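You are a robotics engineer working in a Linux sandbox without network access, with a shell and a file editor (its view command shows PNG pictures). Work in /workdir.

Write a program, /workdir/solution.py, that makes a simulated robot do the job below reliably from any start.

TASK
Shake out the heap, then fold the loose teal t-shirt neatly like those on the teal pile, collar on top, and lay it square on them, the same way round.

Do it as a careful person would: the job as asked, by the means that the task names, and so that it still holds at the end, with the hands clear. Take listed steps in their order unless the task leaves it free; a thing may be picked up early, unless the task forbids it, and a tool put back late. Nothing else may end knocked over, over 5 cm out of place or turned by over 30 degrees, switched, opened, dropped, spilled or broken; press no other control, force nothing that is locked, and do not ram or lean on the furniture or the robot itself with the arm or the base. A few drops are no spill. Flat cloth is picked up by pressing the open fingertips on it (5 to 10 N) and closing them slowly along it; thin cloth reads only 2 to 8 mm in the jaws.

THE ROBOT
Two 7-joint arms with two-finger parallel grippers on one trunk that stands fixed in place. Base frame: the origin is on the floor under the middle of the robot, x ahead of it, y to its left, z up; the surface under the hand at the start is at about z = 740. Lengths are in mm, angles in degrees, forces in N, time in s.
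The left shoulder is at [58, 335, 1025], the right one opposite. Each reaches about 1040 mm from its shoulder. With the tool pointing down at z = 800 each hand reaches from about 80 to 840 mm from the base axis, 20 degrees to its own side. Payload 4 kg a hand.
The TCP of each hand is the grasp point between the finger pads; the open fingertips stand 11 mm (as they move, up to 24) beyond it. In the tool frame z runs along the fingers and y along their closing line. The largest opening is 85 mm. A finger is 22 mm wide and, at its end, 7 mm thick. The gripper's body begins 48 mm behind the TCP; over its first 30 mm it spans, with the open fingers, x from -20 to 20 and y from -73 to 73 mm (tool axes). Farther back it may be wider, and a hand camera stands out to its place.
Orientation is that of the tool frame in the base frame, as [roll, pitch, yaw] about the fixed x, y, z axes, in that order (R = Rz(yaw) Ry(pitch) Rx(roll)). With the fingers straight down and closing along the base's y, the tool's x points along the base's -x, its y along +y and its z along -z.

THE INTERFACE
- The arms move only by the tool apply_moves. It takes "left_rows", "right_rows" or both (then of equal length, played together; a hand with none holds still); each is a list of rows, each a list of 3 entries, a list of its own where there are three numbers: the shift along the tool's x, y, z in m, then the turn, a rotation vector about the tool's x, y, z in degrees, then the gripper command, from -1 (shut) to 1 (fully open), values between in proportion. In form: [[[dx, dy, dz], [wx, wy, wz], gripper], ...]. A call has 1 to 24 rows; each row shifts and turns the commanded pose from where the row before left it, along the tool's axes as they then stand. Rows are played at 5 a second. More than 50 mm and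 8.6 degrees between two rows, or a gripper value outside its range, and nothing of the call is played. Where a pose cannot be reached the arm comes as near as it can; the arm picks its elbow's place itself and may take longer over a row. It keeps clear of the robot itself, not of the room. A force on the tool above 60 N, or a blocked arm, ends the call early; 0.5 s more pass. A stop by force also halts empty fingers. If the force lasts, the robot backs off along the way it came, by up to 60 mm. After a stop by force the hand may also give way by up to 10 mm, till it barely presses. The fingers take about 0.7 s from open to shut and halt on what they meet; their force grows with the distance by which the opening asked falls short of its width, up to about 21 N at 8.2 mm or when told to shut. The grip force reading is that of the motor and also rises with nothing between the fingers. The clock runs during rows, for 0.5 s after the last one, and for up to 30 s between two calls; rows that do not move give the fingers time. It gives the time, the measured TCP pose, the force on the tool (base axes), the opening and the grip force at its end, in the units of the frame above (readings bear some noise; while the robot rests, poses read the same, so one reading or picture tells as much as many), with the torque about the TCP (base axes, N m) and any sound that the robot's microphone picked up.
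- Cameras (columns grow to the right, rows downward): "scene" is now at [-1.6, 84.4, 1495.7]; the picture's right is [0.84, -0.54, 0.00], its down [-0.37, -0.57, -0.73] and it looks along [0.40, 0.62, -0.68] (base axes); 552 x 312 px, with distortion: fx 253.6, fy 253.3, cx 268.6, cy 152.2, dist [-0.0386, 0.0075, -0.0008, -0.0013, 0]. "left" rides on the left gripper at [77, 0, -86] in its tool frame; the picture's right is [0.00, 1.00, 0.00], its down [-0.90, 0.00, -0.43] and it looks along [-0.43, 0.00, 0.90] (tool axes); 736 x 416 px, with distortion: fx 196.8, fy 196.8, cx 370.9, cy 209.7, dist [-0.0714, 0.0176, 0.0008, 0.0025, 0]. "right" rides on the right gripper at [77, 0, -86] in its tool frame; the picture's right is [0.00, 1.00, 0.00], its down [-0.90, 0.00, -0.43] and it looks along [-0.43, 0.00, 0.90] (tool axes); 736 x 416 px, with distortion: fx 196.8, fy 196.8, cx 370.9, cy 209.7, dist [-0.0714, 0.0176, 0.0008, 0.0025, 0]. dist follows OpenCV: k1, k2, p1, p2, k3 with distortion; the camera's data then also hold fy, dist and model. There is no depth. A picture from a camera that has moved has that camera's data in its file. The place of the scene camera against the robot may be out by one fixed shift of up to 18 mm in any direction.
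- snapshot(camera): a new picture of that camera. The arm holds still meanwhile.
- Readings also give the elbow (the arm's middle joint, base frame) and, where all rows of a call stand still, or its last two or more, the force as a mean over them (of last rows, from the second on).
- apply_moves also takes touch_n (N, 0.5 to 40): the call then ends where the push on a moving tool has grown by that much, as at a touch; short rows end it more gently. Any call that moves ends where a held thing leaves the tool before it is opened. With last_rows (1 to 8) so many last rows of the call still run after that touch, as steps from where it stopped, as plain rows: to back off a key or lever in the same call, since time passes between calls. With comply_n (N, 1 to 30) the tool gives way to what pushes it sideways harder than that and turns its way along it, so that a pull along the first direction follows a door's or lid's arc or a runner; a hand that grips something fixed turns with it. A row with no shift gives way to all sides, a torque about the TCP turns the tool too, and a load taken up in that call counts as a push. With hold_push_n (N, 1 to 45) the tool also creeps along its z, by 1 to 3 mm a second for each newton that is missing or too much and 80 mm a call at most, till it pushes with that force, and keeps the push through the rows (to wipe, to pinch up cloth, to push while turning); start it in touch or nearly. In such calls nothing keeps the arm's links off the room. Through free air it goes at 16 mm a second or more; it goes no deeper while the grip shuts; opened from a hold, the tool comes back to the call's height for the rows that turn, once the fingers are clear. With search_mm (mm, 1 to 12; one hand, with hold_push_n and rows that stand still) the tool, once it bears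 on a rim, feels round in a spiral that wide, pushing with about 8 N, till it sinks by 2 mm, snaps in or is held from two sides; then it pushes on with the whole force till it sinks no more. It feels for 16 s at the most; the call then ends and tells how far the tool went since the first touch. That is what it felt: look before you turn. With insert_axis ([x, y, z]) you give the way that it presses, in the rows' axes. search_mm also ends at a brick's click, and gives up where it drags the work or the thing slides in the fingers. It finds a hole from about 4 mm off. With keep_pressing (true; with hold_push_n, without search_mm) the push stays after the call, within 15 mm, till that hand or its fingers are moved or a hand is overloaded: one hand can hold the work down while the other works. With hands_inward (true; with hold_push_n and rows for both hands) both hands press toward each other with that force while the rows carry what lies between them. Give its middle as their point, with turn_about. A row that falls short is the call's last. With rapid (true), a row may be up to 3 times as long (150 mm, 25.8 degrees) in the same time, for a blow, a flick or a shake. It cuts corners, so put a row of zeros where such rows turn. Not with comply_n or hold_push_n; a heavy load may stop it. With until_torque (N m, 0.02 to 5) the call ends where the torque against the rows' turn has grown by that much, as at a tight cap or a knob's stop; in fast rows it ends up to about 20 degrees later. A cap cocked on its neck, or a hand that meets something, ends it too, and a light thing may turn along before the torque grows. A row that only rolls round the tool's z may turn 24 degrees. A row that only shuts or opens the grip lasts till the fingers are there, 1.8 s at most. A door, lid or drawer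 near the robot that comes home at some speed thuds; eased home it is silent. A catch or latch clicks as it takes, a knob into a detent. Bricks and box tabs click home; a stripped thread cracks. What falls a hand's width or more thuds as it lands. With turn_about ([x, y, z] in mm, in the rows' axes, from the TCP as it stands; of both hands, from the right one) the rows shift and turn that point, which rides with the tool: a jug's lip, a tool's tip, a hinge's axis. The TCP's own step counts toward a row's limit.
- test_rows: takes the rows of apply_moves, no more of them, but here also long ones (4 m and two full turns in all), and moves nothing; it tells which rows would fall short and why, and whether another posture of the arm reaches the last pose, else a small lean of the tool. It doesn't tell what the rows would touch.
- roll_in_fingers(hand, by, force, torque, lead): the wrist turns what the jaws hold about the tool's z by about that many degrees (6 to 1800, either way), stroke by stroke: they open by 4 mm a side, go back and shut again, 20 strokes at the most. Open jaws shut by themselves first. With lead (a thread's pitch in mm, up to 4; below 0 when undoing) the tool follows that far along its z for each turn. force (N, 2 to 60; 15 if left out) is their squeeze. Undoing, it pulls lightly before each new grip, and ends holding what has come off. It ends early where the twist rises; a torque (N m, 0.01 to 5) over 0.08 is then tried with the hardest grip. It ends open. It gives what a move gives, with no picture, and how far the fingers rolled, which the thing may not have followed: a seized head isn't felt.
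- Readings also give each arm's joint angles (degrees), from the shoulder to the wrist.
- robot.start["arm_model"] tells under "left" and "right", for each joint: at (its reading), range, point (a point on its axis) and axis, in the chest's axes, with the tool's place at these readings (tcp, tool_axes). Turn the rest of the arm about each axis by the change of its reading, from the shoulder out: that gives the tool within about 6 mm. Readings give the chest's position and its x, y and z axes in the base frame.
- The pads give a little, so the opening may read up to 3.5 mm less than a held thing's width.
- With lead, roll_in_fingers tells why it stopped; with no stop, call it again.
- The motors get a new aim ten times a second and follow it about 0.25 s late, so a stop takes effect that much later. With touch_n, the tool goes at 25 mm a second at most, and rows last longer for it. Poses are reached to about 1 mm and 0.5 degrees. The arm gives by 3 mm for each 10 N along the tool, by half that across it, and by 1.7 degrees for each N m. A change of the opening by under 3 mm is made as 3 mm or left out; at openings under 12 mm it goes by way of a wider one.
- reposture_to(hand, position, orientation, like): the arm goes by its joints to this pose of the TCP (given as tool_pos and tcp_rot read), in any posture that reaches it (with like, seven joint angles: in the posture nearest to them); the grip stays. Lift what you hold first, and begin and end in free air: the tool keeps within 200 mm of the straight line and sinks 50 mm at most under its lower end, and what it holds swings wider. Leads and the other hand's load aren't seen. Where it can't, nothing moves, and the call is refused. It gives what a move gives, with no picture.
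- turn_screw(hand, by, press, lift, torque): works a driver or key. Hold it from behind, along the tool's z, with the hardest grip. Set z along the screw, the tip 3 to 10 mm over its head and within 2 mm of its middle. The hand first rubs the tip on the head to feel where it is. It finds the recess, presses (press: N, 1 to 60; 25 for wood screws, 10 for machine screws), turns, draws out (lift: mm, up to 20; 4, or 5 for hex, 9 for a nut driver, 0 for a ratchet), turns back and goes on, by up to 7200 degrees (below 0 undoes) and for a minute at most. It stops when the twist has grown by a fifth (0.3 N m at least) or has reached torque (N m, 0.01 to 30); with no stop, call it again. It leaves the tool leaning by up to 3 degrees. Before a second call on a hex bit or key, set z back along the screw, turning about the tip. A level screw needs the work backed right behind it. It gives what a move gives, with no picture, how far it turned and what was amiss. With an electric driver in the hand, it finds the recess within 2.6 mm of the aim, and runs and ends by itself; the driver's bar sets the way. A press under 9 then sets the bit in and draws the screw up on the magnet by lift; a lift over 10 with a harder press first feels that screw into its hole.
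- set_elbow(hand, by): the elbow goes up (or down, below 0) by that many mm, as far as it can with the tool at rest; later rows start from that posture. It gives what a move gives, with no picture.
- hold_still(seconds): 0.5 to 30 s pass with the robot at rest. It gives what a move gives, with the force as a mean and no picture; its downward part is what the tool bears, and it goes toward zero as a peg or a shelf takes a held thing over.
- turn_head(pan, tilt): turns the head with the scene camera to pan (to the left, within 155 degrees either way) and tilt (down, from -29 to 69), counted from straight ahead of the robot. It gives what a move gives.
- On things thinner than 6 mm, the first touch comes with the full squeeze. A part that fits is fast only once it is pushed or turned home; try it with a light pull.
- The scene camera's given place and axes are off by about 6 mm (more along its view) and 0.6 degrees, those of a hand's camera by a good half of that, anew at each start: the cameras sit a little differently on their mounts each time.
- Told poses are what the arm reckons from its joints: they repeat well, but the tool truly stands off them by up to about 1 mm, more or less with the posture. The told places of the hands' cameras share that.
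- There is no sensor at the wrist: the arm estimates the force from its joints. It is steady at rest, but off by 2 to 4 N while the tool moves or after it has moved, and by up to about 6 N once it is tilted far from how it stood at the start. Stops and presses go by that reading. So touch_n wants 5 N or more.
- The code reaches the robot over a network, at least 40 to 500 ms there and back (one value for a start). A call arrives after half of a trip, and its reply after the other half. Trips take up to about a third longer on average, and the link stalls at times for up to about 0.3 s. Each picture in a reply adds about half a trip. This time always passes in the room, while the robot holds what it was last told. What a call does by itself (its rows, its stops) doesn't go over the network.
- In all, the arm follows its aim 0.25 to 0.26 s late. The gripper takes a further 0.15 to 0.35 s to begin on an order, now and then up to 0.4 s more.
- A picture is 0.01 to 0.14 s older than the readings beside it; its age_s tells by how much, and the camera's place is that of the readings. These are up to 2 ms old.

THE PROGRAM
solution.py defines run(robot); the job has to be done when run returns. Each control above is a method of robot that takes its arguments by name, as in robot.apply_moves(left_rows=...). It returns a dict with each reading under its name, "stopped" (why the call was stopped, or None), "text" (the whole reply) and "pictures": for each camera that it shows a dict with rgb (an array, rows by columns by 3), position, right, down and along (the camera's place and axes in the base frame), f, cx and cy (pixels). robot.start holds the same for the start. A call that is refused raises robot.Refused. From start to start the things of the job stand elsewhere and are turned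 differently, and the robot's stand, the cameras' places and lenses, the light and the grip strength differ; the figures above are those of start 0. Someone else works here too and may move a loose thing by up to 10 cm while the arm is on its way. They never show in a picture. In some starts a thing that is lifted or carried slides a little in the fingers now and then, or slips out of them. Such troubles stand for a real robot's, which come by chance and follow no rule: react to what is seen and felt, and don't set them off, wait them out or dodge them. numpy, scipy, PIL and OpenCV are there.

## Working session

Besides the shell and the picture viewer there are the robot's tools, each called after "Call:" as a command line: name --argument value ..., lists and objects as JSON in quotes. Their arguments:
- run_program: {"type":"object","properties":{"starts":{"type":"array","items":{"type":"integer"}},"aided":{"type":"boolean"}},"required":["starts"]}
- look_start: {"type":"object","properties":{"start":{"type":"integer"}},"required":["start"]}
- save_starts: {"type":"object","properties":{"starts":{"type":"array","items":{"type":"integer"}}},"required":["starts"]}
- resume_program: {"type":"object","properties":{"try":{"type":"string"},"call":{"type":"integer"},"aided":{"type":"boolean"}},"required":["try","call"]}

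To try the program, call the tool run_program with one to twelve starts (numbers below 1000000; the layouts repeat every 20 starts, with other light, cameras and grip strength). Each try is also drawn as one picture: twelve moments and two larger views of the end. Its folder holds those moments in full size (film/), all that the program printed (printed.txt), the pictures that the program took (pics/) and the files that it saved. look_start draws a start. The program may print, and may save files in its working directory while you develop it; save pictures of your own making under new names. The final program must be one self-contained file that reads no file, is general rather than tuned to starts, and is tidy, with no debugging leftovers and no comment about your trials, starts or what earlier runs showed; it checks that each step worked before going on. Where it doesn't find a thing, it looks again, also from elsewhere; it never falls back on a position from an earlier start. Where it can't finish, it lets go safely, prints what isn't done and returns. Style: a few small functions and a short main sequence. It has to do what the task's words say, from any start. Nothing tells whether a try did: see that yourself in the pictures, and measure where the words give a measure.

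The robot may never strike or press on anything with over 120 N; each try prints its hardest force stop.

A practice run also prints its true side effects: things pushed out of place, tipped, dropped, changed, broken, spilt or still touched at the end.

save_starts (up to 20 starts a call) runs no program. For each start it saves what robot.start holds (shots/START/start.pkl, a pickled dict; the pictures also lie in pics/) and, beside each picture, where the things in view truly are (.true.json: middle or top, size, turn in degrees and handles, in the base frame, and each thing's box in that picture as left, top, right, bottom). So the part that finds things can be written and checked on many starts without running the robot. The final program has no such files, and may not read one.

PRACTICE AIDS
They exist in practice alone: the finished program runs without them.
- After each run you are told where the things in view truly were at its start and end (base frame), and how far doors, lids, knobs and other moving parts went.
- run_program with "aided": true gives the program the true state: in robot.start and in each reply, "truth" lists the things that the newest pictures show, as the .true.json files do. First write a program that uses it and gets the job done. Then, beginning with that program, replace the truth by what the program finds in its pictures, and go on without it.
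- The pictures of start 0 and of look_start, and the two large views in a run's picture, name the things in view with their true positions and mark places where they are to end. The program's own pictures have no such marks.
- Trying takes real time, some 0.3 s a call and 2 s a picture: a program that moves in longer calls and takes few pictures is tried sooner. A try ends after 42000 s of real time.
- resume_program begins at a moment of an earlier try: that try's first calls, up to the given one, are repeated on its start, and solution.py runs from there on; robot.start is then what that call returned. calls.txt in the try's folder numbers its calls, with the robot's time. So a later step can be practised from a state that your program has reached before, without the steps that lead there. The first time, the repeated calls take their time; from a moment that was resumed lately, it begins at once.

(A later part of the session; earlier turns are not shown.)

Call:
run_program --starts '[0,1,2,3,4,5,6,7,8,9,10,11]' --aided true

```text
start 0: the program crashed; ended at 43 s after 17 calls; force stops 0; side effects: club tee is still touched; picture: runs/004_start0/film.png
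truly, at the start (base frame, mm): teal t-shirt middle [551.0, 436.0, 770.0], its own corners (two of the hem, then the upper outer ends) [[631.0, 429.0, 742.0], [557.0, 466.0, 745.0], [549.0, 522.0, 741.0], [621.0, 358.0, 741.0]], the middle of its top edge [451.0, 444.0, 749.0], 17% lying open; folded teal t-shirt middle [480.0, 846.0, 771.0], turned -68.0 degrees; folded teal t-shirt middle [488.0, 856.0, 750.0], turned -71.0 degrees
truly, at the end (base frame, mm): teal t-shirt middle [479.0, 227.0, 1251.0], its own corners (two of the hem, then the upper outer ends) [[472.0, 307.0, 1149.0], [458.0, 192.0, 1125.0], [504.0, 143.0, 1187.0], [510.0, 232.0, 1358.0]], the middle of its top edge [484.0, 238.0, 1128.0], 12% lying open
 0.11, 'neck': [526.0, 229.0, 1196.0]}
snapshot 0 real 14 dt  t None 
   truth {'name': 'teal t-shirt', 'centre': [500.0, 192.0, 1304.0], 'corners': [[433.0, 141.0, 1249.0], [557.0, 136.0, 1390.0], [555.0, 265.0, 1259.0], [430.0, 274.0, 1247.0]], 'top_z': 1442.0, 'own_corners': [[571.0, 214.0, 1231.0], [461.0, 233.0, 1173.0], [506.0, 146.0, 1108.0], [493.0, 148.0, 1396.0]], 'lies_open': 0.11, 'neck': [525.0, 229.0, 1196.0]}
apply_moves 13 real 696 dt 15.0 t 38.9 R [505.3, 150.3, 1122.6] err [-1.0, -1.0, -1.0] F [-3.1, -0.9, 0.8] w 2.4 q [167, -40, 108, 88, 7, 30, 48] 
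snapshot 0 real 10 dt  t None 
   truth {'name': 'teal t-shirt', 'centre': [499.0, 194.0, 1303.0], 'corners': [[432.0, 142.0, 1249.0], [556.0, 136.0, 1389.0], [556.0, 266.0, 1259.0], [431.0, 275.0, 1247.0]], 'top_z': 1442.0, 'own_corners': [[571.0, 215.0, 1231.0], [462.0, 234.0, 1173.0], [508.0, 172.0, 1112.0], [493.0, 148.0, 1396.0]], 'lies_open': 0.11, 'neck': [525.0, 230.0, 1196.0]}
apply_moves 16 real 135 dt 3.5 t 42.4 L [470.5, 241.3, 1396.0] err [0.0, -88.0, 56.0] F [-0.2, 0.7, -0.8] w 4.8 q [-52, -2, -61, 52, -2, 91, 20] R [492.8, 129.0, 1202.7] err [23.0, 38.0, -137.0] F [-2.9, 0.1, 0.4] w 2.4 q [176, -36, 93, 73, 48, 62, -52] 
snapshot 0 real 6 dt  t None 
   truth {'name': 'teal t-shirt', 'centre': [479.0, 227.0, 1251.0], 'corners': [[419.0, 285.0, 1174.0], [472.0, 132.0, 1166.0], [569.0, 165.0, 1166.0], [535.0, 291.0, 1329.0]], 'top_z': 1411.0, 'own_corners': [[471.0, 307.0, 1149.0], [457.0, 191.0, 1124.0], [504.0, 143.0, 1187.0], [510.0, 232.0, 1358.0]], 'lies_open': 0.12, 'neck': [483.0, 238.0, 1127.0]}
Traceback (most recent call last):
  File "solution.py", line 121, in run
    g.move(40, left=[(L, None)], right=[(R, None)])
    ~~~~~~^^^^^^^^^^^^^^^^^^^^^^^^^^^^^^^^^^^^^^^^^
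  File "solution.py", line 65, in move
    r = s.call('apply_moves', **{h + '_rows': v[i:i + 24] for h, v in rows.items()}, **opts, **({'rapid': True} if rapid else {}))
  File "solution.py", line 30, in call
    r = getattr(s.robot, name)(**kw)
Refused: row 1 steps farther than a row can; nothing moved

start 1: the program crashed; ended at 44 s after 17 calls; force stops 0; side effects: club tee is still touched; picture: runs/004_start1/film.png
truly, at the start (base frame, mm): teal t-shirt middle [540.0, 439.0, 770.0], its own corners (two of the hem, then the upper outer ends) [[500.0, 509.0, 742.0], [512.0, 427.0, 745.0], [471.0, 388.0, 741.0], [564.0, 541.0, 741.0]], the middle of its top edge [592.0, 353.0, 749.0], 17% lying open; folded teal t-shirt middle [453.0, 820.0, 771.0], turned -106.0 degrees; folded teal t-shirt middle [462.0, 819.0, 750.0], turned -108.0 degrees
truly, at the end (base frame, mm): teal t-shirt middle [499.0, 203.0, 1233.0], its own corners (two of the hem, then the upper outer ends) [[454.0, 221.0, 1201.0], [466.0, 124.0, 1223.0], [542.0, 222.0, 1023.0], [449.0, 235.0, 1189.0]], the middle of its top edge [457.0, 208.0, 1126.0], 10% lying open
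open': 0.11, 'neck': [480.0, 200.0, 1171.0]}
snapshot 0 real 13 dt  t None 
   truth {'name': 'teal t-shirt', 'centre': [490.0, 154.0, 1273.0], 'corners': [[419.0, 198.0, 1274.0], [443.0, 75.0, 1151.0], [576.0, 109.0, 1215.0], [503.0, 226.0, 1261.0]], 'top_z': 1446.0, 'own_corners': [[500.0, 203.0, 1250.0], [449.0, 81.0, 1143.0], [517.0, 142.0, 1067.0], [489.0, 226.0, 1247.0]], 'lies_open': 0.11, 'neck': [477.0, 201.0, 1172.0]}
apply_moves 11 real 621 dt 14.0 t 39.1 R [448.4, 86.1, 1157.4] err [-1.0, 0.0, -1.0] F [0.1, 1.2, -1.0] w 2.9 q [149, -35, 91, 98, 8, 32, 44] 
snapshot 0 real 10 dt  t None 
   truth {'name': 'teal t-shirt', 'centre': [487.0, 159.0, 1273.0], 'corners': [[429.0, 212.0, 1275.0], [437.0, 99.0, 1171.0], [565.0, 101.0, 1210.0], [516.0, 221.0, 1261.0]], 'top_z': 1446.0, 'own_corners': [[503.0, 205.0, 1251.0], [451.0, 101.0, 1147.0], [509.0, 146.0, 1066.0], [492.0, 229.0, 1247.0]], 'lies_open': 0.1, 'neck': [485.0, 208.0, 1173.0]}
apply_moves 19 real 157 dt 4.2 t 43.3 L [470.1, 220.4, 1390.4] err [0.0, -50.0, 50.0] F [-1.3, 0.1, -2.2] w 5.1 q [-43, -2, -58, 54, 3, 89, -27] R [458.1, 113.8, 1237.6] err [-12.0, -36.0, -102.0] F [-0.5, 0.3, -1.0] w 3.2 q [176, -29, 94, 72, 44, 68, -64] 
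snapshot 0 real 9 dt  t None 
   truth {'name': 'teal t-shirt', 'centre': [499.0, 203.0, 1233.0], 'corners': [[446.0, 128.0, 1237.0], [509.0, 106.0, 1257.0], [560.0, 274.0, 1109.0], [459.0, 257.0, 1204.0]], 'top_z': 1401.0, 'own_corners': [[454.0, 222.0, 1201.0], [466.0, 124.0, 1224.0], [542.0, 223.0, 1023.0], [448.0, 236.0, 1189.0]], 'lies_open': 0.1, 'neck': [458.0, 210.0, 1126.0]}
Traceback (most recent call last):
  File "solution.py", line 121, in run
    g.move(40, left=[(L, None)], right=[(R, None)])
    ~~~~~~^^^^^^^^^^^^^^^^^^^^^^^^^^^^^^^^^^^^^^^^^
  File "solution.py", line 65, in move
    r = s.call('apply_moves', **{h + '_rows': v[i:i + 24] for h, v in rows.items()}, **opts, **({'rapid': True} if rapid else {}))
  File "solution.py", line 30, in call
    r = getattr(s.robot, name)(**kw)
Refused: row 1 steps farther than a row can; nothing moved

start 2: the program crashed; ended at 46 s after 17 calls; force stops 0; side effects: club tee is still touched; picture: runs/004_start2/film.png
truly, at the start (base frame, mm): teal t-shirt middle [542.0, 441.0, 770.0], its own corners (two of the hem, then the upper outer ends) [[532.0, 521.0, 742.0], [512.0, 440.0, 745.0], [458.0, 421.0, 741.0], [604.0, 526.0, 741.0]], the middle of its top edge [556.0, 341.0, 749.0], 17% lying open
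truly, at the end (base frame, mm): teal t-shirt middle [508.0, 189.0, 1271.0], its own corners (two of the hem, then the upper outer ends) [[481.0, 152.0, 1285.0], [455.0, 118.0, 1253.0], [511.0, 150.0, 1069.0], [472.0, 238.0, 1184.0]], the middle of its top edge [445.0, 132.0, 1251.0], 10% lying open
0]], 'lies_open': 0.11, 'neck': [433.0, 81.0, 1238.0]}
snapshot 0 real 15 dt  t None 
   truth {'name': 'teal t-shirt', 'centre': [495.0, 128.0, 1310.0], 'corners': [[413.0, 182.0, 1348.0], [430.0, 65.0, 1227.0], [588.0, 92.0, 1245.0], [557.0, 178.0, 1266.0]], 'top_z': 1455.0, 'own_corners': [[443.0, 127.0, 1313.0], [444.0, 69.0, 1199.0], [520.0, 83.0, 1107.0], [509.0, 191.0, 1234.0]], 'lies_open': 0.11, 'neck': [433.0, 80.0, 1238.0]}
apply_moves 11 real 684 dt 14.0 t 41.9 R [443.0, 74.6, 1213.8] err [-1.0, 1.0, -0.0] F [0.6, 1.2, -1.1] w 3.6 q [144, -32, 86, 92, 5, 41, 43] 
snapshot 0 real 8 dt  t None 
   truth {'name': 'teal t-shirt', 'centre': [491.0, 132.0, 1309.0], 'corners': [[412.0, 184.0, 1348.0], [428.0, 69.0, 1245.0], [578.0, 92.0, 1240.0], [548.0, 185.0, 1260.0]], 'top_z': 1454.0, 'own_corners': [[439.0, 132.0, 1314.0], [446.0, 81.0, 1204.0], [506.0, 93.0, 1105.0], [509.0, 193.0, 1234.0]], 'lies_open': 0.1, 'neck': [422.0, 93.0, 1238.0]}
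apply_moves 19 real 113 dt 3.9 t 45.8 L [469.6, 208.7, 1390.7] err [-0.0, -40.0, 51.0] F [0.1, 0.8, 0.6] w 7.6 q [-31, -1, -51, 54, 7, 89, -28] R [454.9, 112.6, 1264.6] err [-15.0, -58.0, -76.0] F [-0.9, -0.2, -0.2] w 3.6 q [175, -28, 92, 67, 42, 71, -55] 
snapshot 0 real 8 dt  t None 
   truth {'name': 'teal t-shirt', 'centre': [508.0, 189.0, 1271.0], 'corners': [[451.0, 108.0, 1269.0], [501.0, 73.0, 1313.0], [571.0, 215.0, 1195.0], [491.0, 258.0, 1209.0]], 'top_z': 1407.0, 'own_corners': [[481.0, 152.0, 1285.0], [456.0, 118.0, 1253.0], [511.0, 150.0, 1070.0], [473.0, 238.0, 1184.0]], 'lies_open': 0.1, 'neck': [445.0, 132.0, 1251.0]}
Traceback (most recent call last):
  File "solution.py", line 121, in run
    g.move(40, left=[(L, None)], right=[(R, None)])
    ~~~~~~^^^^^^^^^^^^^^^^^^^^^^^^^^^^^^^^^^^^^^^^^
  File "solution.py", line 65, in move
    r = s.call('apply_moves', **{h + '_rows': v[i:i + 24] for h, v in rows.items()}, **opts, **({'rapid': True} if rapid else {}))
  File "solution.py", line 30, in call
    r = getattr(s.robot, name)(**kw)
Refused: row 1 steps farther than a row can; nothing moved

start 3: the program crashed; ended at 39 s after 17 calls; force stops 0; side effects: club tee is still touched; picture: runs/004_start3/film.png
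truly, at the start (base frame, mm): teal t-shirt middle [545.0, 428.0, 770.0], its own corners (two of the hem, then the upper outer ends) [[524.0, 351.0, 742.0], [574.0, 417.0, 745.0], [630.0, 415.0, 741.0], [456.0, 374.0, 741.0]], the middle of its top edge [571.0, 526.0, 749.0], 18% lying open; folded teal t-shirt middle [464.0, 852.0, 771.0], turned -73.0 degrees; folded teal t-shirt middle [474.0, 865.0, 750.0], turned -76.0 degrees
truly, at the end (base frame, mm): teal t-shirt middle [499.0, 184.0, 1266.0], its own corners (two of the hem, then the upper outer ends) [[466.0, 132.0, 1240.0], [599.0, 199.0, 1171.0], [498.0, 216.0, 1056.0], [445.0, 136.0, 1243.0]], the middle of its top edge [462.0, 136.0, 1169.0], 11% lying open
pen': 0.11, 'neck': [461.0, 137.0, 1179.0]}
snapshot 0 real 8 dt  t None 
   truth {'name': 'teal t-shirt', 'centre': [503.0, 179.0, 1277.0], 'corners': [[450.0, 223.0, 1255.0], [500.0, 96.0, 1271.0], [603.0, 147.0, 1179.0], [532.0, 270.0, 1219.0]], 'top_z': 1447.0, 'own_corners': [[459.0, 137.0, 1249.0], [595.0, 162.0, 1153.0], [501.0, 223.0, 1071.0], [449.0, 154.0, 1249.0]], 'lies_open': 0.11, 'neck': [462.0, 136.0, 1179.0]}
apply_moves 14 real 499 dt 11.3 t 37.5 R [594.3, 167.9, 1167.0] err [-1.0, 1.0, -1.0] F [1.9, 1.8, -2.5] w 2.1 q [175, -52, 101, 62, 26, 50, 41] 
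snapshot 0 real 6 dt  t None 
   truth {'name': 'teal t-shirt', 'centre': [505.0, 181.0, 1277.0], 'corners': [[434.0, 158.0, 1386.0], [501.0, 95.0, 1271.0], [601.0, 192.0, 1178.0], [509.0, 280.0, 1224.0]], 'top_z': 1447.0, 'own_corners': [[462.0, 137.0, 1247.0], [600.0, 200.0, 1166.0], [503.0, 219.0, 1071.0], [449.0, 151.0, 1250.0]], 'lies_open': 0.12, 'neck': [464.0, 137.0, 1178.0]}
apply_moves 18 real 58 dt 1.5 t 39.0 L [468.7, 178.8, 1431.8] err [-1.0, -90.0, 92.0] F [0.2, -1.0, -1.5] w 5.1 q [0, 10, -37, 31, 16, 106, 108] R [590.5, 166.0, 1173.0] err [120.0, 15.0, -167.0] F [2.2, 1.3, -1.2] w 2.1 q [175, -55, 91, 63, 41, 53, 26] 
snapshot 0 real 6 dt  t None 
   truth {'name': 'teal t-shirt', 'centre': [499.0, 184.0, 1266.0], 'corners': [[440.0, 126.0, 1261.0], [595.0, 146.0, 1208.0], [600.0, 213.0, 1176.0], [491.0, 280.0, 1203.0]], 'top_z': 1436.0, 'own_corners': [[465.0, 132.0, 1241.0], [599.0, 199.0, 1171.0], [498.0, 215.0, 1056.0], [445.0, 137.0, 1243.0]], 'lies_open': 0.11, 'neck': [461.0, 136.0, 1169.0]}
Traceback (most recent call last):
  File "solution.py", line 121, in run
    g.move(40, left=[(L, None)], right=[(R, None)])
    ~~~~~~^^^^^^^^^^^^^^^^^^^^^^^^^^^^^^^^^^^^^^^^^
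  File "solution.py", line 65, in move
    r = s.call('apply_moves', **{h + '_rows': v[i:i + 24] for h, v in rows.items()}, **opts, **({'rapid': True} if rapid else {}))
  File "solution.py", line 30, in call
    r = getattr(s.robot, name)(**kw)
Refused: row 1 steps farther than a row can; nothing moved

start 4: the program crashed; ended at 45 s after 17 calls; force stops 0; side effects: club tee is still touched; picture: runs/004_start4/film.png
truly, at the start (base frame, mm): teal t-shirt middle [547.0, 429.0, 770.0], its own corners (two of the hem, then the upper outer ends) [[540.0, 349.0, 742.0], [577.0, 423.0, 745.0], [633.0, 432.0, 741.0], [469.0, 358.0, 741.0]], the middle of its top edge [553.0, 529.0, 749.0], 17% lying open; folded teal t-shirt middle [475.0, 861.0, 771.0], turned -101.0 degrees
truly, at the end (base frame, mm): teal t-shirt middle [504.0, 240.0, 1269.0], its own corners (two of the hem, then the upper outer ends) [[569.0, 239.0, 1191.0], [471.0, 292.0, 1126.0], [478.0, 137.0, 1188.0], [476.0, 222.0, 1353.0]], the middle of its top edge [522.0, 255.0, 1147.0], 13% lying open
_open': 0.11, 'neck': [543.0, 169.0, 1203.0]}
snapshot 0 real 18 dt  t None 
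   truth {'name': 'teal t-shirt', 'centre': [509.0, 165.0, 1313.0], 'corners': [[437.0, 189.0, 1253.0], [484.0, 86.0, 1401.0], [598.0, 137.0, 1279.0], [546.0, 264.0, 1235.0]], 'top_z': 1450.0, 'own_corners': [[553.0, 106.0, 1249.0], [527.0, 242.0, 1191.0], [483.0, 145.0, 1115.0], [464.0, 158.0, 1399.0]], 'lies_open': 0.11, 'neck': [543.0, 169.0, 1203.0]}
apply_moves 13 real 749 dt 14.6 t 39.7 R [483.9, 150.0, 1130.1] err [1.0, 0.0, -0.0] F [3.9, 0.6, 2.2] w 3.1 q [171, -30, 121, 91, -20, 30, 68] 
snapshot 0 real 12 dt  t None 
   truth {'name': 'teal t-shirt', 'centre': [509.0, 166.0, 1313.0], 'corners': [[438.0, 193.0, 1252.0], [483.0, 86.0, 1401.0], [598.0, 135.0, 1278.0], [551.0, 263.0, 1235.0]], 'top_z': 1450.0, 'own_corners': [[552.0, 106.0, 1248.0], [531.0, 241.0, 1191.0], [488.0, 161.0, 1108.0], [464.0, 158.0, 1399.0]], 'lies_open': 0.11, 'neck': [542.0, 168.0, 1203.0]}
apply_moves 19 real 163 dt 4.4 t 44.1 L [469.9, 248.9, 1390.8] err [-0.0, -79.0, 51.0] F [-1.9, 0.6, 0.0] w 4.8 q [8, -3, -4, 56, 2, 89, -54] R [478.3, 127.7, 1210.5] err [8.0, 35.0, -130.0] F [2.0, 1.4, -0.1] w 3.1 q [175, -33, 95, 74, 45, 62, -53] 
snapshot 0 real 14 dt  t None 
   truth {'name': 'teal t-shirt', 'centre': [503.0, 241.0, 1269.0], 'corners': [[465.0, 117.0, 1215.0], [509.0, 114.0, 1239.0], [584.0, 293.0, 1215.0], [486.0, 350.0, 1189.0]], 'top_z': 1396.0, 'own_corners': [[564.0, 244.0, 1189.0], [475.0, 298.0, 1126.0], [478.0, 137.0, 1187.0], [476.0, 222.0, 1353.0]], 'lies_open': 0.13, 'neck': [519.0, 257.0, 1147.0]}
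Traceback (most recent call last):
  File "solution.py", line 121, in run
    g.move(40, left=[(L, None)], right=[(R, None)])
    ~~~~~~^^^^^^^^^^^^^^^^^^^^^^^^^^^^^^^^^^^^^^^^^
  File "solution.py", line 65, in move
    r = s.call('apply_moves', **{h + '_rows': v[i:i + 24] for h, v in rows.items()}, **opts, **({'rapid': True} if rapid else {}))
  File "solution.py", line 30, in call
    r = getattr(s.robot, name)(**kw)
Refused: row 1 steps farther than a row can; nothing moved

start 5: the program crashed; ended at 15 s after 8 calls; force stops 0; side effects: none; picture: runs/004_start5/film.png
truly, at the start (base frame, mm): teal t-shirt middle [544.0, 454.0, 772.0], its own corners (two of the hem, then the upper outer ends) [[512.0, 510.0, 742.0], [549.0, 444.0, 741.0], [529.0, 335.0, 741.0], [460.0, 451.0, 741.0]], the middle of its top edge [490.0, 349.0, 744.0], 18% lying open; folded teal t-shirt middle [467.0, 722.0, 771.0], turned -69.0 degrees; folded teal t-shirt middle [476.0, 734.0, 750.0], turned -72.0 degrees
truly, at the end (base frame, mm): teal t-shirt middle [540.0, 458.0, 766.0], its own corners (two of the hem, then the upper outer ends) [[512.0, 510.0, 741.0], [549.0, 444.0, 741.0], [529.0, 335.0, 741.0], [460.0, 451.0, 741.0]], the middle of its top edge [481.0, 357.0, 742.0], 18% lying open; folded teal t-shirt middle [467.0, 722.0, 771.0], turned -69.0 degrees; folded teal t-shirt middle [476.0, 734.0, 750.0], turned -72.0 degrees
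1.0] F [-2.1, 1.5, 0.3] w 85.3 q [118, 12, 117, 118, -43, 58, 18] 
turn_head 0 real 6 dt 1.5 t 4.8 L [516.3, 502.7, 895.5] err [0.0, -0.0, 0.0] F [-2.1, -0.3, -1.3] w 45.2 q [-50, 43, -50, 90, 35, 64, -38] R [400.0, -120.2, 1050.3] err [0.0, -0.0, 0.0] F [-1.8, 1.7, 0.0] w 85.3 q [118, 12, 117, 118, -43, 58, 18] 
snapshot 0 real 3 dt  t None 
   truth {'name': 'teal t-shirt', 'centre': [544.0, 454.0, 772.0], 'corners': [[446.0, 493.0, 749.0], [541.0, 315.0, 744.0], [644.0, 419.0, 748.0], [599.0, 549.0, 798.0]], 'top_z': 834.0, 'own_corners': [[512.0, 510.0, 742.0], [549.0, 444.0, 741.0], [529.0, 335.0, 741.0], [460.0, 451.0, 741.0]], 'lies_open': 0.18, 'neck': [490.0, 349.0, 744.0]}
apply_moves 4 real 210 dt 2.6 t 7.4 L [517.3, 502.1, 771.3] err [1.0, -1.0, 6.0] F [-3.7, -3.3, 10.4] w 47.6 q [-45, 53, -42, 96, 45, 49, -46] 
apply_moves 7 real 754 dt 5.1 t 12.5 L [516.2, 503.6, 776.3] err [-1.0, 2.0, 5.0] F [-1.8, 0.0, 7.5] w 27.3 q [-46, 52, -42, 96, 44, 50, -44] 
apply_moves 9 real 160 dt 1.6 t 14.1 L [514.0, 485.8, 995.2] err [44.0, 316.0, -445.0] F [-1.1, -1.6, 1.0] w 0.0 q [-52, 35, -55, 83, 28, 76, -35] stopped in row 4 (left hand): the held thing left the tool; the commanded pose is now the measured one
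snapshot 0 real 16 dt  t None 
   truth {'name': 'teal t-shirt', 'centre': [540.0, 458.0, 766.0], 'corners': [[441.0, 496.0, 747.0], [530.0, 321.0, 748.0], [644.0, 419.0, 748.0], [592.0, 557.0, 785.0]], 'top_z': 819.0, 'own_corners': [[512.0, 510.0, 741.0], [549.0, 444.0, 741.0], [529.0, 335.0, 741.0], [460.0, 451.0, 741.0]], 'lies_open': 0.18, 'neck': [481.0, 357.0, 742.0]}
Traceback (most recent call last):
  File "solution.py", line 100, in run
    g.move(left=shake + [(up(hang, 0.1), None, 4)])
    ~~~~~~^^^^^^^^^^^^^^^^^^^^^^^^^^^^^^^^^^^^^^^^^
  File "solution.py", line 65, in move
    r = s.call('apply_moves', **{h + '_rows': v[i:i + 24] for h, v in rows.items()}, **opts, **({'rapid': True} if rapid else {}))
  File "solution.py", line 30, in call
    r = getattr(s.robot, name)(**kw)
Refused: row 1 steps farther than a row can; nothing moved

start 6: the program crashed; ended at 37 s after 17 calls; force stops 0; side effects: club tee is still touched; picture: runs/004_start6/film.png
truly, at the start (base frame, mm): teal t-shirt middle [545.0, 442.0, 770.0], its own corners (two of the hem, then the upper outer ends) [[575.0, 516.0, 742.0], [518.0, 456.0, 745.0], [462.0, 464.0, 741.0], [640.0, 487.0, 741.0]], the middle of its top edge [510.0, 347.0, 749.0], 17% lying open; folded teal t-shirt middle [479.0, 759.0, 771.0], turned -69.0 degrees; folded teal t-shirt middle [487.0, 770.0, 750.0], turned -71.0 degrees
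truly, at the end (base frame, mm): teal t-shirt middle [493.0, 164.0, 1264.0], its own corners (two of the hem, then the upper outer ends) [[465.0, 186.0, 1232.0], [450.0, 103.0, 1243.0], [448.0, 99.0, 1161.0], [471.0, 223.0, 1168.0]], the middle of its top edge [461.0, 177.0, 1155.0], 11% lying open
'lies_open': 0.1, 'neck': [416.0, 165.0, 1210.0]}
snapshot 0 real 14 dt  t None 
   truth {'name': 'teal t-shirt', 'centre': [476.0, 139.0, 1289.0], 'corners': [[391.0, 182.0, 1319.0], [459.0, 47.0, 1172.0], [591.0, 127.0, 1222.0], [456.0, 219.0, 1313.0]], 'top_z': 1441.0, 'own_corners': [[435.0, 161.0, 1286.0], [460.0, 54.0, 1164.0], [469.0, 96.0, 1083.0], [467.0, 197.0, 1225.0]], 'lies_open': 0.1, 'neck': [416.0, 165.0, 1210.0]}
apply_moves 11 real 477 dt 10.2 t 31.7 R [459.5, 59.5, 1179.6] err [-0.0, 0.0, 0.0] F [5.3, 3.0, -0.3] w 4.4 q [150, -18, 116, 96, -37, 44, 83] 
snapshot 0 real 10 dt  t None 
   truth {'name': 'teal t-shirt', 'centre': [473.0, 139.0, 1288.0], 'corners': [[392.0, 181.0, 1317.0], [453.0, 44.0, 1195.0], [579.0, 126.0, 1215.0], [447.0, 223.0, 1321.0]], 'top_z': 1440.0, 'own_corners': [[432.0, 160.0, 1287.0], [464.0, 51.0, 1164.0], [475.0, 84.0, 1089.0], [461.0, 201.0, 1226.0]], 'lies_open': 0.1, 'neck': [412.0, 163.0, 1211.0]}
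apply_moves 15 real 243 dt 4.8 t 36.5 L [469.5, 218.9, 1390.1] err [-0.0, -48.0, 50.0] F [-0.7, 0.5, -1.2] w 7.3 q [-14, -2, -32, 54, 4, 89, -91] R [465.2, 100.6, 1252.7] err [-5.0, -52.0, -87.0] F [2.9, 1.2, -3.5] w 4.4 q [175, -30, 90, 69, 47, 73, -67] 
snapshot 0 real 5 dt  t None 
   truth {'name': 'teal t-shirt', 'centre': [493.0, 164.0, 1264.0], 'corners': [[423.0, 198.0, 1253.0], [502.0, 79.0, 1260.0], [580.0, 149.0, 1174.0], [453.0, 263.0, 1266.0]], 'top_z': 1391.0, 'own_corners': [[465.0, 186.0, 1232.0], [450.0, 103.0, 1243.0], [448.0, 98.0, 1162.0], [470.0, 223.0, 1168.0]], 'lies_open': 0.11, 'neck': [461.0, 177.0, 1155.0]}
Traceback (most recent call last):
  File "solution.py", line 121, in run
    g.move(40, left=[(L, None)], right=[(R, None)])
    ~~~~~~^^^^^^^^^^^^^^^^^^^^^^^^^^^^^^^^^^^^^^^^^
  File "solution.py", line 65, in move
    r = s.call('apply_moves', **{h + '_rows': v[i:i + 24] for h, v in rows.items()}, **opts, **({'rapid': True} if rapid else {}))
  File "solution.py", line 30, in call
    r = getattr(s.robot, name)(**kw)
Refused: row 1 steps farther than a row can; nothing moved

start 7: the program crashed; ended at 38 s after 17 calls; force stops 0; side effects: club tee is still touched; picture: runs/004_start7/film.png
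truly, at the start (base frame, mm): teal t-shirt middle [563.0, 430.0, 772.0], its own corners (two of the hem, then the upper outer ends) [[626.0, 442.0, 742.0], [552.0, 428.0, 741.0], [455.0, 482.0, 741.0], [587.0, 510.0, 741.0]], the middle of its top edge [481.0, 515.0, 744.0], 18% lying open; folded teal t-shirt middle [507.0, 743.0, 771.0], turned -61.0 degrees; folded teal t-shirt middle [513.0, 752.0, 750.0], turned -64.0 degrees
truly, at the end (base frame, mm): teal t-shirt middle [502.0, 210.0, 1249.0], its own corners (two of the hem, then the upper outer ends) [[480.0, 255.0, 1113.0], [540.0, 226.0, 1064.0], [470.0, 138.0, 1205.0], [463.0, 217.0, 1225.0]], the middle of its top edge [444.0, 178.0, 1214.0], 11% lying open
n': 0.11, 'neck': [450.0, 201.0, 1257.0]}
snapshot 0 real 6 dt  t None 
   truth {'name': 'teal t-shirt', 'centre': [493.0, 143.0, 1293.0], 'corners': [[399.0, 142.0, 1199.0], [487.0, 34.0, 1171.0], [593.0, 152.0, 1189.0], [512.0, 241.0, 1332.0]], 'top_z': 1440.0, 'own_corners': [[535.0, 181.0, 1173.0], [501.0, 95.0, 1127.0], [453.0, 108.0, 1130.0], [501.0, 200.0, 1283.0]], 'lies_open': 0.11, 'neck': [450.0, 201.0, 1257.0]}
apply_moves 12 real 448 dt 9.8 t 34.2 R [452.7, 112.7, 1144.6] err [-0.0, -0.0, -1.0] F [2.0, -1.0, -0.7] w 2.0 q [156, -31, 102, 98, -5, 29, 54] 
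snapshot 0 real 4 dt  t None 
   truth {'name': 'teal t-shirt', 'centre': [494.0, 152.0, 1292.0], 'corners': [[396.0, 132.0, 1199.0], [573.0, 106.0, 1189.0], [600.0, 156.0, 1191.0], [498.0, 240.0, 1329.0]], 'top_z': 1440.0, 'own_corners': [[543.0, 190.0, 1173.0], [509.0, 123.0, 1123.0], [456.0, 133.0, 1130.0], [500.0, 202.0, 1283.0]], 'lies_open': 0.1, 'neck': [443.0, 205.0, 1258.0]}
apply_moves 19 real 190 dt 4.0 t 38.2 L [470.0, 223.9, 1391.0] err [0.0, -54.0, 51.0] F [1.9, 0.9, -0.5] w 6.8 q [-58, -2, -70, 53, 0, 90, -36] R [459.1, 124.2, 1223.9] err [-11.0, -18.0, -116.0] F [1.6, -0.7, -1.0] w 2.0 q [175, -31, 93, 74, 46, 65, -59] 
snapshot 0 real 4 dt  t None 
   truth {'name': 'teal t-shirt', 'centre': [502.0, 210.0, 1249.0], 'corners': [[432.0, 134.0, 1215.0], [499.0, 114.0, 1200.0], [601.0, 233.0, 1105.0], [497.0, 317.0, 1129.0]], 'top_z': 1390.0, 'own_corners': [[476.0, 258.0, 1113.0], [538.0, 228.0, 1064.0], [470.0, 138.0, 1205.0], [463.0, 216.0, 1225.0]], 'lies_open': 0.11, 'neck': [445.0, 178.0, 1214.0]}
Traceback (most recent call last):
  File "solution.py", line 121, in run
    g.move(40, left=[(L, None)], right=[(R, None)])
    ~~~~~~^^^^^^^^^^^^^^^^^^^^^^^^^^^^^^^^^^^^^^^^^
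  File "solution.py", line 65, in move
    r = s.call('apply_moves', **{h + '_rows': v[i:i + 24] for h, v in rows.items()}, **opts, **({'rapid': True} if rapid else {}))
  File "solution.py", line 30, in call
    r = getattr(s.robot, name)(**kw)
Refused: row 1 steps farther than a row can; nothing moved

start 8: the program crashed; ended at 38 s after 17 calls; force stops 0; side effects: club tee is still touched; picture: runs/004_start8/film.png
truly, at the start (base frame, mm): teal t-shirt middle [545.0, 454.0, 772.0], its own corners (two of the hem, then the upper outer ends) [[515.0, 511.0, 742.0], [550.0, 444.0, 741.0], [525.0, 336.0, 741.0], [461.0, 455.0, 741.0]], the middle of its top edge [486.0, 351.0, 744.0], 18% lying open; folded teal t-shirt middle [503.0, 830.0, 771.0], turned -116.0 degrees; folded teal t-shirt middle [513.0, 834.0, 750.0], turned -118.0 degrees
truly, at the end (base frame, mm): teal t-shirt middle [487.0, 240.0, 1205.0], its own corners (two of the hem, then the upper outer ends) [[438.0, 283.0, 935.0], [517.0, 183.0, 989.0], [483.0, 203.0, 1379.0], [456.0, 130.0, 1240.0]], the middle of its top edge [475.0, 205.0, 1364.0], 9% lying open
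.0]], 'lies_open': 0.08, 'neck': [473.0, 157.0, 1401.0]}
snapshot 0 real 9 dt  t None 
   truth {'name': 'teal t-shirt', 'centre': [490.0, 201.0, 1237.0], 'corners': [[445.0, 155.0, 1182.0], [528.0, 140.0, 1061.0], [544.0, 241.0, 1011.0], [437.0, 252.0, 974.0]], 'top_z': 1436.0, 'own_corners': [[441.0, 243.0, 973.0], [516.0, 136.0, 1027.0], [480.0, 155.0, 1415.0], [468.0, 138.0, 1194.0]], 'lies_open': 0.08, 'neck': [473.0, 157.0, 1401.0]}
apply_moves 12 real 486 dt 10.1 t 34.4 R [467.7, 143.6, 1208.5] err [-0.0, 1.0, -1.0] F [1.7, -0.1, 0.1] w 2.2 q [162, -36, 95, 83, 16, 40, 35] 
snapshot 0 real 4 dt  t None 
   truth {'name': 'teal t-shirt', 'centre': [491.0, 202.0, 1237.0], 'corners': [[437.0, 253.0, 974.0], [467.0, 133.0, 1207.0], [529.0, 141.0, 1061.0], [537.0, 250.0, 1009.0]], 'top_z': 1436.0, 'own_corners': [[442.0, 244.0, 973.0], [518.0, 138.0, 1027.0], [480.0, 155.0, 1415.0], [469.0, 132.0, 1194.0]], 'lies_open': 0.08, 'neck': [473.0, 157.0, 1401.0]}
apply_moves 19 real 158 dt 3.2 t 37.6 L [470.1, 217.3, 1402.5] err [0.0, -79.0, 62.0] F [0.1, 2.7, -1.5] w 4.1 q [24, 0, 7, 50, 3, 94, -92] R [469.3, 136.3, 1250.0] err [-1.0, 12.0, -90.0] F [0.0, 0.1, 1.5] w 2.2 q [176, -33, 92, 68, 41, 65, -37] 
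snapshot 0 real 4 dt  t None 
   truth {'name': 'teal t-shirt', 'centre': [487.0, 239.0, 1205.0], 'corners': [[434.0, 289.0, 935.0], [456.0, 130.0, 1240.0], [504.0, 145.0, 1175.0], [517.0, 299.0, 1014.0]], 'top_z': 1399.0, 'own_corners': [[439.0, 281.0, 935.0], [516.0, 184.0, 989.0], [483.0, 203.0, 1378.0], [456.0, 130.0, 1240.0]], 'lies_open': 0.09, 'neck': [475.0, 205.0, 1364.0]}
Traceback (most recent call last):
  File "solution.py", line 121, in run
    g.move(40, left=[(L, None)], right=[(R, None)])
    ~~~~~~^^^^^^^^^^^^^^^^^^^^^^^^^^^^^^^^^^^^^^^^^
  File "solution.py", line 65, in move
    r = s.call('apply_moves', **{h + '_rows': v[i:i + 24] for h, v in rows.items()}, **opts, **({'rapid': True} if rapid else {}))
  File "solution.py", line 30, in call
    r = getattr(s.robot, name)(**kw)
Refused: row 1 steps farther than a row can; nothing moved

start 9: the program crashed; ended at 55 s after 17 calls; force stops 0; side effects: club tee is still touched; picture: runs/004_start9/film.png
truly, at the start (base frame, mm): teal t-shirt middle [532.0, 421.0, 772.0], its own corners (two of the hem, then the upper outer ends) [[517.0, 358.0, 742.0], [535.0, 432.0, 741.0], [626.0, 496.0, 741.0], [595.0, 365.0, 741.0]], the middle of its top edge [645.0, 459.0, 744.0], 18% lying open
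truly, at the end (base frame, mm): teal t-shirt middle [501.0, 189.0, 1250.0], its own corners (two of the hem, then the upper outer ends) [[468.0, 163.0, 1108.0], [465.0, 244.0, 1049.0], [528.0, 136.0, 1185.0], [495.0, 166.0, 1221.0]], the middle of its top edge [481.0, 124.0, 1273.0], 10% lying open
n': 0.1, 'neck': [443.0, 120.0, 1258.0]}
snapshot 0 real 19 dt  t None 
   truth {'name': 'teal t-shirt', 'centre': [506.0, 170.0, 1282.0], 'corners': [[436.0, 127.0, 1261.0], [513.0, 78.0, 1201.0], [583.0, 183.0, 1227.0], [482.0, 301.0, 1159.0]], 'top_z': 1437.0, 'own_corners': [[476.0, 166.0, 1155.0], [515.0, 246.0, 1108.0], [559.0, 119.0, 1130.0], [495.0, 159.0, 1256.0]], 'lies_open': 0.1, 'neck': [443.0, 121.0, 1258.0]}
apply_moves 13 real 572 dt 19.1 t 50.1 R [558.5, 124.1, 1146.4] err [-0.0, 0.0, 1.0] F [2.5, -0.2, 2.6] w 2.9 q [167, -40, 114, 78, -2, 39, 60] 
snapshot 0 real 12 dt  t None 
   truth {'name': 'teal t-shirt', 'centre': [506.0, 172.0, 1283.0], 'corners': [[436.0, 128.0, 1261.0], [555.0, 108.0, 1161.0], [528.0, 267.0, 1162.0], [483.0, 303.0, 1159.0]], 'top_z': 1438.0, 'own_corners': [[473.0, 167.0, 1156.0], [516.0, 247.0, 1109.0], [561.0, 124.0, 1130.0], [494.0, 161.0, 1257.0]], 'lies_open': 0.11, 'neck': [442.0, 123.0, 1258.0]}
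apply_moves 18 real 113 dt 3.8 t 53.9 L [469.6, 202.2, 1404.1] err [-0.0, -56.0, 64.0] F [0.8, -0.8, -1.0] w 4.5 q [-22, 3, -49, 47, 11, 95, 44] R [533.8, 134.6, 1200.5] err [64.0, -27.0, -140.0] F [0.5, -0.1, -0.6] w 2.9 q [175, -42, 92, 68, 48, 62, -31] 
snapshot 0 real 10 dt  t None 
   truth {'name': 'teal t-shirt', 'centre': [501.0, 189.0, 1250.0], 'corners': [[398.0, 249.0, 1094.0], [482.0, 112.0, 1281.0], [587.0, 150.0, 1208.0], [557.0, 240.0, 1178.0]], 'top_z': 1400.0, 'own_corners': [[469.0, 163.0, 1108.0], [465.0, 244.0, 1049.0], [528.0, 136.0, 1185.0], [495.0, 166.0, 1221.0]], 'lies_open': 0.1, 'neck': [481.0, 124.0, 1273.0]}
Traceback (most recent call last):
  File "solution.py", line 121, in run
    g.move(40, left=[(L, None)], right=[(R, None)])
    ~~~~~~^^^^^^^^^^^^^^^^^^^^^^^^^^^^^^^^^^^^^^^^^
  File "solution.py", line 65, in move
    r = s.call('apply_moves', **{h + '_rows': v[i:i + 24] for h, v in rows.items()}, **opts, **({'rapid': True} if rapid else {}))
  File "solution.py", line 30, in call
    r = getattr(s.robot, name)(**kw)
Refused: row 1 steps farther than a row can; nothing moved

start 10: the program crashed; ended at 42 s after 17 calls; force stops 0; side effects: club tee is still touched; picture: runs/004_start10/film.png
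truly, at the start (base frame, mm): teal t-shirt middle [535.0, 419.0, 772.0], its own corners (two of the hem, then the upper outer ends) [[534.0, 354.0, 742.0], [536.0, 430.0, 741.0], [611.0, 512.0, 741.0], [608.0, 377.0, 741.0]], the middle of its top edge [637.0, 480.0, 744.0], 18% lying open; folded teal t-shirt middle [444.0, 856.0, 771.0], turned -99.0 degrees; folded teal t-shirt middle [454.0, 852.0, 750.0], turned -102.0 degrees
truly, at the end (base frame, mm): teal t-shirt middle [479.0, 205.0, 1267.0], its own corners (two of the hem, then the upper outer ends) [[565.0, 166.0, 1121.0], [484.0, 200.0, 1054.0], [437.0, 168.0, 1201.0], [523.0, 206.0, 1290.0]], the middle of its top edge [495.0, 285.0, 1260.0], 10% lying open
_open': 0.11, 'neck': [485.0, 226.0, 1293.0]}
snapshot 0 real 6 dt  t None 
   truth {'name': 'teal t-shirt', 'centre': [475.0, 162.0, 1298.0], 'corners': [[384.0, 127.0, 1177.0], [535.0, 80.0, 1171.0], [575.0, 137.0, 1161.0], [398.0, 231.0, 1242.0]], 'top_z': 1447.0, 'own_corners': [[575.0, 137.0, 1161.0], [486.0, 140.0, 1095.0], [407.0, 161.0, 1146.0], [524.0, 171.0, 1327.0]], 'lies_open': 0.11, 'neck': [485.0, 227.0, 1293.0]}
apply_moves 13 real 631 dt 14.1 t 38.0 R [406.6, 166.3, 1160.6] err [-0.0, 0.0, -1.0] F [1.7, 0.4, 0.9] w 2.3 q [164, -29, 101, 97, 6, 26, 38] 
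snapshot 0 real 6 dt  t None 
   truth {'name': 'teal t-shirt', 'centre': [473.0, 164.0, 1298.0], 'corners': [[395.0, 135.0, 1210.0], [529.0, 80.0, 1170.0], [570.0, 135.0, 1160.0], [398.0, 235.0, 1243.0]], 'top_z': 1447.0, 'own_corners': [[570.0, 135.0, 1160.0], [481.0, 141.0, 1095.0], [409.0, 186.0, 1148.0], [524.0, 171.0, 1327.0]], 'lies_open': 0.11, 'neck': [486.0, 228.0, 1294.0]}
apply_moves 19 real 132 dt 3.5 t 41.5 L [469.3, 215.9, 1402.7] err [-1.0, -77.0, 63.0] F [-0.4, -1.5, 0.0] w 10.4 q [56, -1, 37, 50, 5, 94, -148] R [427.5, 153.5, 1217.1] err [-42.0, 26.0, -123.0] F [1.0, 0.5, 0.3] w 2.3 q [175, -31, 91, 78, 45, 59, -47] 
snapshot 0 real 4 dt  t None 
   truth {'name': 'teal t-shirt', 'centre': [479.0, 204.0, 1267.0], 'corners': [[415.0, 127.0, 1253.0], [562.0, 154.0, 1122.0], [489.0, 301.0, 1256.0], [473.0, 304.0, 1238.0]], 'top_z': 1408.0, 'own_corners': [[564.0, 164.0, 1121.0], [485.0, 200.0, 1054.0], [437.0, 168.0, 1201.0], [522.0, 205.0, 1290.0]], 'lies_open': 0.1, 'neck': [495.0, 283.0, 1260.0]}
Traceback (most recent call last):
  File "solution.py", line 121, in run
    g.move(40, left=[(L, None)], right=[(R, None)])
    ~~~~~~^^^^^^^^^^^^^^^^^^^^^^^^^^^^^^^^^^^^^^^^^
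  File "solution.py", line 65, in move
    r = s.call('apply_moves', **{h + '_rows': v[i:i + 24] for h, v in rows.items()}, **opts, **({'rapid': True} if rapid else {}))
  File "solution.py", line 30, in call
    r = getattr(s.robot, name)(**kw)
Refused: row 1 steps farther than a row can; nothing moved

start 11: the program crashed; ended at 59 s after 17 calls; force stops 0; side effects: club tee is still touched; picture: runs/004_start11/film.png
truly, at the start (base frame, mm): teal t-shirt middle [546.0, 454.0, 772.0], its own corners (two of the hem, then the upper outer ends) [[521.0, 513.0, 742.0], [551.0, 444.0, 741.0], [518.0, 337.0, 741.0], [463.0, 461.0, 741.0]], the middle of its top edge [481.0, 356.0, 744.0], 18% lying open
truly, at the end (base frame, mm): teal t-shirt middle [492.0, 185.0, 1231.0], its own corners (two of the hem, then the upper outer ends) [[471.0, 219.0, 1078.0], [524.0, 240.0, 1031.0], [465.0, 128.0, 1204.0], [482.0, 180.0, 1184.0]], the middle of its top edge [445.0, 140.0, 1228.0], 12% lying open
_open': 0.12, 'neck': [412.0, 173.0, 1265.0]}
snapshot 0 real 8 dt  t None 
   truth {'name': 'teal t-shirt', 'centre': [492.0, 160.0, 1268.0], 'corners': [[416.0, 133.0, 1181.0], [498.0, 64.0, 1150.0], [579.0, 223.0, 1127.0], [452.0, 247.0, 1296.0]], 'top_z': 1431.0, 'own_corners': [[501.0, 202.0, 1133.0], [555.0, 172.0, 1090.0], [467.0, 91.0, 1118.0], [473.0, 170.0, 1233.0]], 'lies_open': 0.12, 'neck': [412.0, 173.0, 1264.0]}
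apply_moves 11 real 356 dt 13.6 t 54.8 R [466.6, 96.9, 1132.7] err [-0.0, 1.0, -0.0] F [4.2, -1.4, 1.5] w 3.9 q [153, -38, 95, 98, 12, 30, 44] 
snapshot 0 real 5 dt  t None 
   truth {'name': 'teal t-shirt', 'centre': [491.0, 162.0, 1268.0], 'corners': [[416.0, 141.0, 1180.0], [545.0, 90.0, 1220.0], [577.0, 229.0, 1127.0], [452.0, 248.0, 1297.0]], 'top_z': 1431.0, 'own_corners': [[499.0, 204.0, 1133.0], [552.0, 179.0, 1090.0], [469.0, 101.0, 1117.0], [472.0, 172.0, 1234.0]], 'lies_open': 0.11, 'neck': [412.0, 175.0, 1265.0]}
apply_moves 19 real 84 dt 3.7 t 58.5 L [470.5, 211.9, 1390.6] err [0.0, -43.0, 50.0] F [-0.1, -0.5, -2.5] w 3.9 q [-33, -1, -52, 54, 6, 89, -54] R [468.6, 122.1, 1219.4] err [-1.0, -43.0, -121.0] F [1.9, -1.3, -0.1] w 3.9 q [176, -31, 94, 74, 45, 64, -61] 
snapshot 0 real 4 dt  t None 
   truth {'name': 'teal t-shirt', 'centre': [492.0, 186.0, 1231.0], 'corners': [[405.0, 216.0, 1243.0], [509.0, 72.0, 1226.0], [561.0, 147.0, 1165.0], [476.0, 295.0, 1076.0]], 'top_z': 1382.0, 'own_corners': [[470.0, 219.0, 1078.0], [523.0, 241.0, 1031.0], [465.0, 128.0, 1204.0], [482.0, 180.0, 1184.0]], 'lies_open': 0.12, 'neck': [445.0, 140.0, 1228.0]}
Traceback (most recent call last):
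  File "solution.py", line 121, in run
    g.move(40, left=[(L, None)], right=[(R, None)])
    ~~~~~~^^^^^^^^^^^^^^^^^^^^^^^^^^^^^^^^^^^^^^^^^
  File "solution.py", line 65, in move
    r = s.call('apply_moves', **{h + '_rows': v[i:i + 24] for h, v in rows.items()}, **opts, **({'rapid': True} if rapid else {}))
  File "solution.py", line 30, in call
    r = getattr(s.robot, name)(**kw)
Refused: row 1 steps farther than a row can; nothing moved
```

```bash
cd /workdir
cat dev/par.log | awk 'NR==1{t=$2}{printf "%s:%.0f ",$1,$2-t}'; echo; for s in 0 1 2 3 4 5 6 7 8 9 10 11; do echo -n "$s: "; grep -v truth runs/004_start$s/printed.txt | grep -E '^(apply|turn)' | awk '{printf "%s/%s(%s) ",$2,$6,$4; T+=$4} END{print T}'; done; grep -v truth runs/004_start8/printed.txt | grep -E '^(apply|turn|dist|corner)' | cut -c1-250 | tr -d ','
```

```text
5:0 8:1 3:1 10:2 7:2 9:2 1:53 11:54 0:57 6:58 4:60 2:60 
0: 10/4.0(15) 0/1.6(6) 4/2.7(131) 7/3.8(416) 9/3.1(285) 10/5.2(386) 8/3.5(219) 13/15.0(696) 16/3.5(135) 2289
1: 8/4.1(16) 0/1.6(5) 4/1.7(65) 7/3.1(370) 9/3.4(286) 10/7.7(501) 8/3.5(207) 11/14.0(621) 19/4.2(157) 2228
2: 11/4.8(19) 0/1.5(5) 4/1.8(55) 7/3.1(394) 9/3.3(287) 10/10.5(713) 8/2.9(109) 11/14.0(684) 19/3.9(113) 2379
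3: 9/3.5(12) 0/1.4(5) 4/2.2(113) 7/7.6(767) 9/3.0(244) 10/4.5(234) 10/4.0(204) 14/11.3(499) 18/1.5(58) 2136
4: 8/3.1(12) 0/1.4(5) 4/2.8(127) 7/3.9(425) 9/3.3(314) 10/7.1(500) 8/3.5(161) 13/14.6(749) 19/4.4(163) 2456
5: 8/3.3(11) 0/1.5(6) 4/2.6(210) 7/5.1(754) 9/1.6(160) 1141
6: 8/3.1(12) 0/1.3(4) 4/2.6(159) 7/3.9(428) 9/2.9(270) 10/4.4(319) 8/3.3(186) 11/10.2(477) 15/4.8(243) 2098
7: 11/4.3(16) 0/1.5(5) 4/1.5(77) 7/3.7(625) 9/3.1(293) 10/7.4(445) 8/2.9(129) 12/9.8(448) 19/4.0(190) 2228
8: 8/3.7(13) 0/1.2(5) 4/1.5(34) 7/3.3(276) 9/3.2(253) 10/8.9(633) 8/2.5(137) 12/10.1(486) 19/3.2(158) 1995
9: 9/3.6(11) 0/1.5(5) 4/2.7(188) 7/9.8(1253) 9/3.6(190) 10/5.3(207) 10/4.5(200) 13/19.1(572) 18/3.8(113) 2739
10: 8/4.1(15) 0/1.4(5) 4/1.5(75) 7/3.9(565) 9/2.9(308) 10/7.3(538) 8/2.8(118) 13/14.1(631) 19/3.5(132) 2387
11: 8/4.2(16) 0/1.3(5) 4/1.7(98) 7/17.8(1950) 9/3.4(128) 10/9.9(228) 8/2.9(76) 11/13.6(356) 19/3.7(84) 2941
corner 2 [525. 336. 741.] [ 64.41273166  11.18033989 119.6829144   84.00595217] radial 0 yaw -99.61972779969886
apply_moves 8 real 13 dt 3.7 t 3.7 L [527.6 347.7 894.6] err [1.0 -0.0 -1.0] F [-1.4 0.6 -0.1] w 44.8 q [8 31 16 96 -10 55 -70] R [400.1 -120.9 1050.6] err [0.0 -1.0 1.0] F [0.3 2.4 -0.6] w 85.1 q [83 -7 62 117 -18 44 -10] 
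turn_head 0 real 5 dt 1.2 t 4.9 L [527.4 347.9 895.3] err [0.0 0.0 0.0] F [-0.2 1.1 -0.9] w 44.8 q [8 30 15 96 -10 55 -69] R [399.8 -120.0 1049.9] err [-0.0 0.0 -0.0] F [0.9 0.4 0.5] w 85.1 q [83 -7 62 117 -18 44 -9] 
apply_moves 4 real 34 dt 1.5 t 6.4 L [527.1 348.3 766.4] err [0.0 0.0 1.0] F [0.2 -0.7 5.6] w 45.1 q [6 43 12 102 -14 36 -66] 
apply_moves 7 real 276 dt 3.3 t 9.7 L [529.0 347.0 767.8] err [2.0 -1.0 3.0] F [1.6 -1.7 8.5] w 4.4 q [5 43 12 102 -14 36 -65] 
apply_moves 9 real 253 dt 3.2 t 12.9 L [473.4 170.5 1437.3] err [3.0 0.0 -3.0] F [0.1 2.7 -0.6] w 4.1 q [26 11 10 25 -4 110 -100] 
apply_moves 10 real 633 dt 8.9 t 21.8 L [470.1 170.3 1439.9] err [0.0 0.0 -0.0] F [0.3 1.9 -0.7] w 4.1 q [25 11 7 24 -2 110 -100] 
dist [477.43367079 419.06289504  30.52392504 251.68653122]
apply_moves 8 real 137 dt 2.5 t 24.3 L [469.4 169.7 1440.1] err [-1.0 -0.0 0.0] F [1.0 2.4 -0.6] w 4.1 q [25 10 6 26 -1 108 -88] R [429.6 -60.3 1190.8] err [-0.0 -0.0 -0.0] F [1.9 1.3 -0.7] w 85.1 q [121 -44 67 103 12 46 44] 
apply_moves 12 real 486 dt 10.1 t 34.4 R [467.7 143.6 1208.5] err [-0.0 1.0 -1.0] F [1.7 -0.1 0.1] w 2.2 q [162 -36 95 83 16 40 35] 
apply_moves 19 real 158 dt 3.2 t 37.6 L [470.1 217.3 1402.5] err [0.0 -79.0 62.0] F [0.1 2.7 -1.5] w 4.1 q [24 0 7 50 3 94 -92] R [469.3 136.3 1250.0] err [-1.0 12.0 -90.0] F [0.0 0.1 1.5] w 2.2 q [176 -33 92 68 41 65 -37] 
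```

```bash
cd /workdir
ls runs/004_start8/pics/*.png | xargs -n1 basename | tr '\n' ' '; cd dev; python3 -c "
from geo import *; import glob
rows=[]
for s in [8,1,4,7]:
    sc=sorted(glob.glob(f'../runs/004_start{s}/pics/*scene.png')); r=sorted(glob.glob(f'../runs/004_start{s}/pics/*right.png'))[-1]; l=sorted(glob.glob(f'../runs/004_start{s}/pics/*left.png'))[-1]
    a=[cv2.resize(cv2.imread(sc[i])[0:200,180:360],(252,280),interpolation=cv2.INTER_CUBIC) for i in (1,2,-1)]
    a+=[cv2.resize(cv2.imread(r)[:,170:570],(270,280)),cv2.resize(cv2.imread(l)[:,170:570],(270,280))]
    rows.append(np.hstack(a))
cv2.imwrite('t.jpg',np.vstack(rows))
"
```

```text
000_left.png 000_right.png 000_scene.png 003_left.png 009_scene.png 012_scene.png 014_scene.png 015_right.png 018_scene.png 020_scene.png 
```

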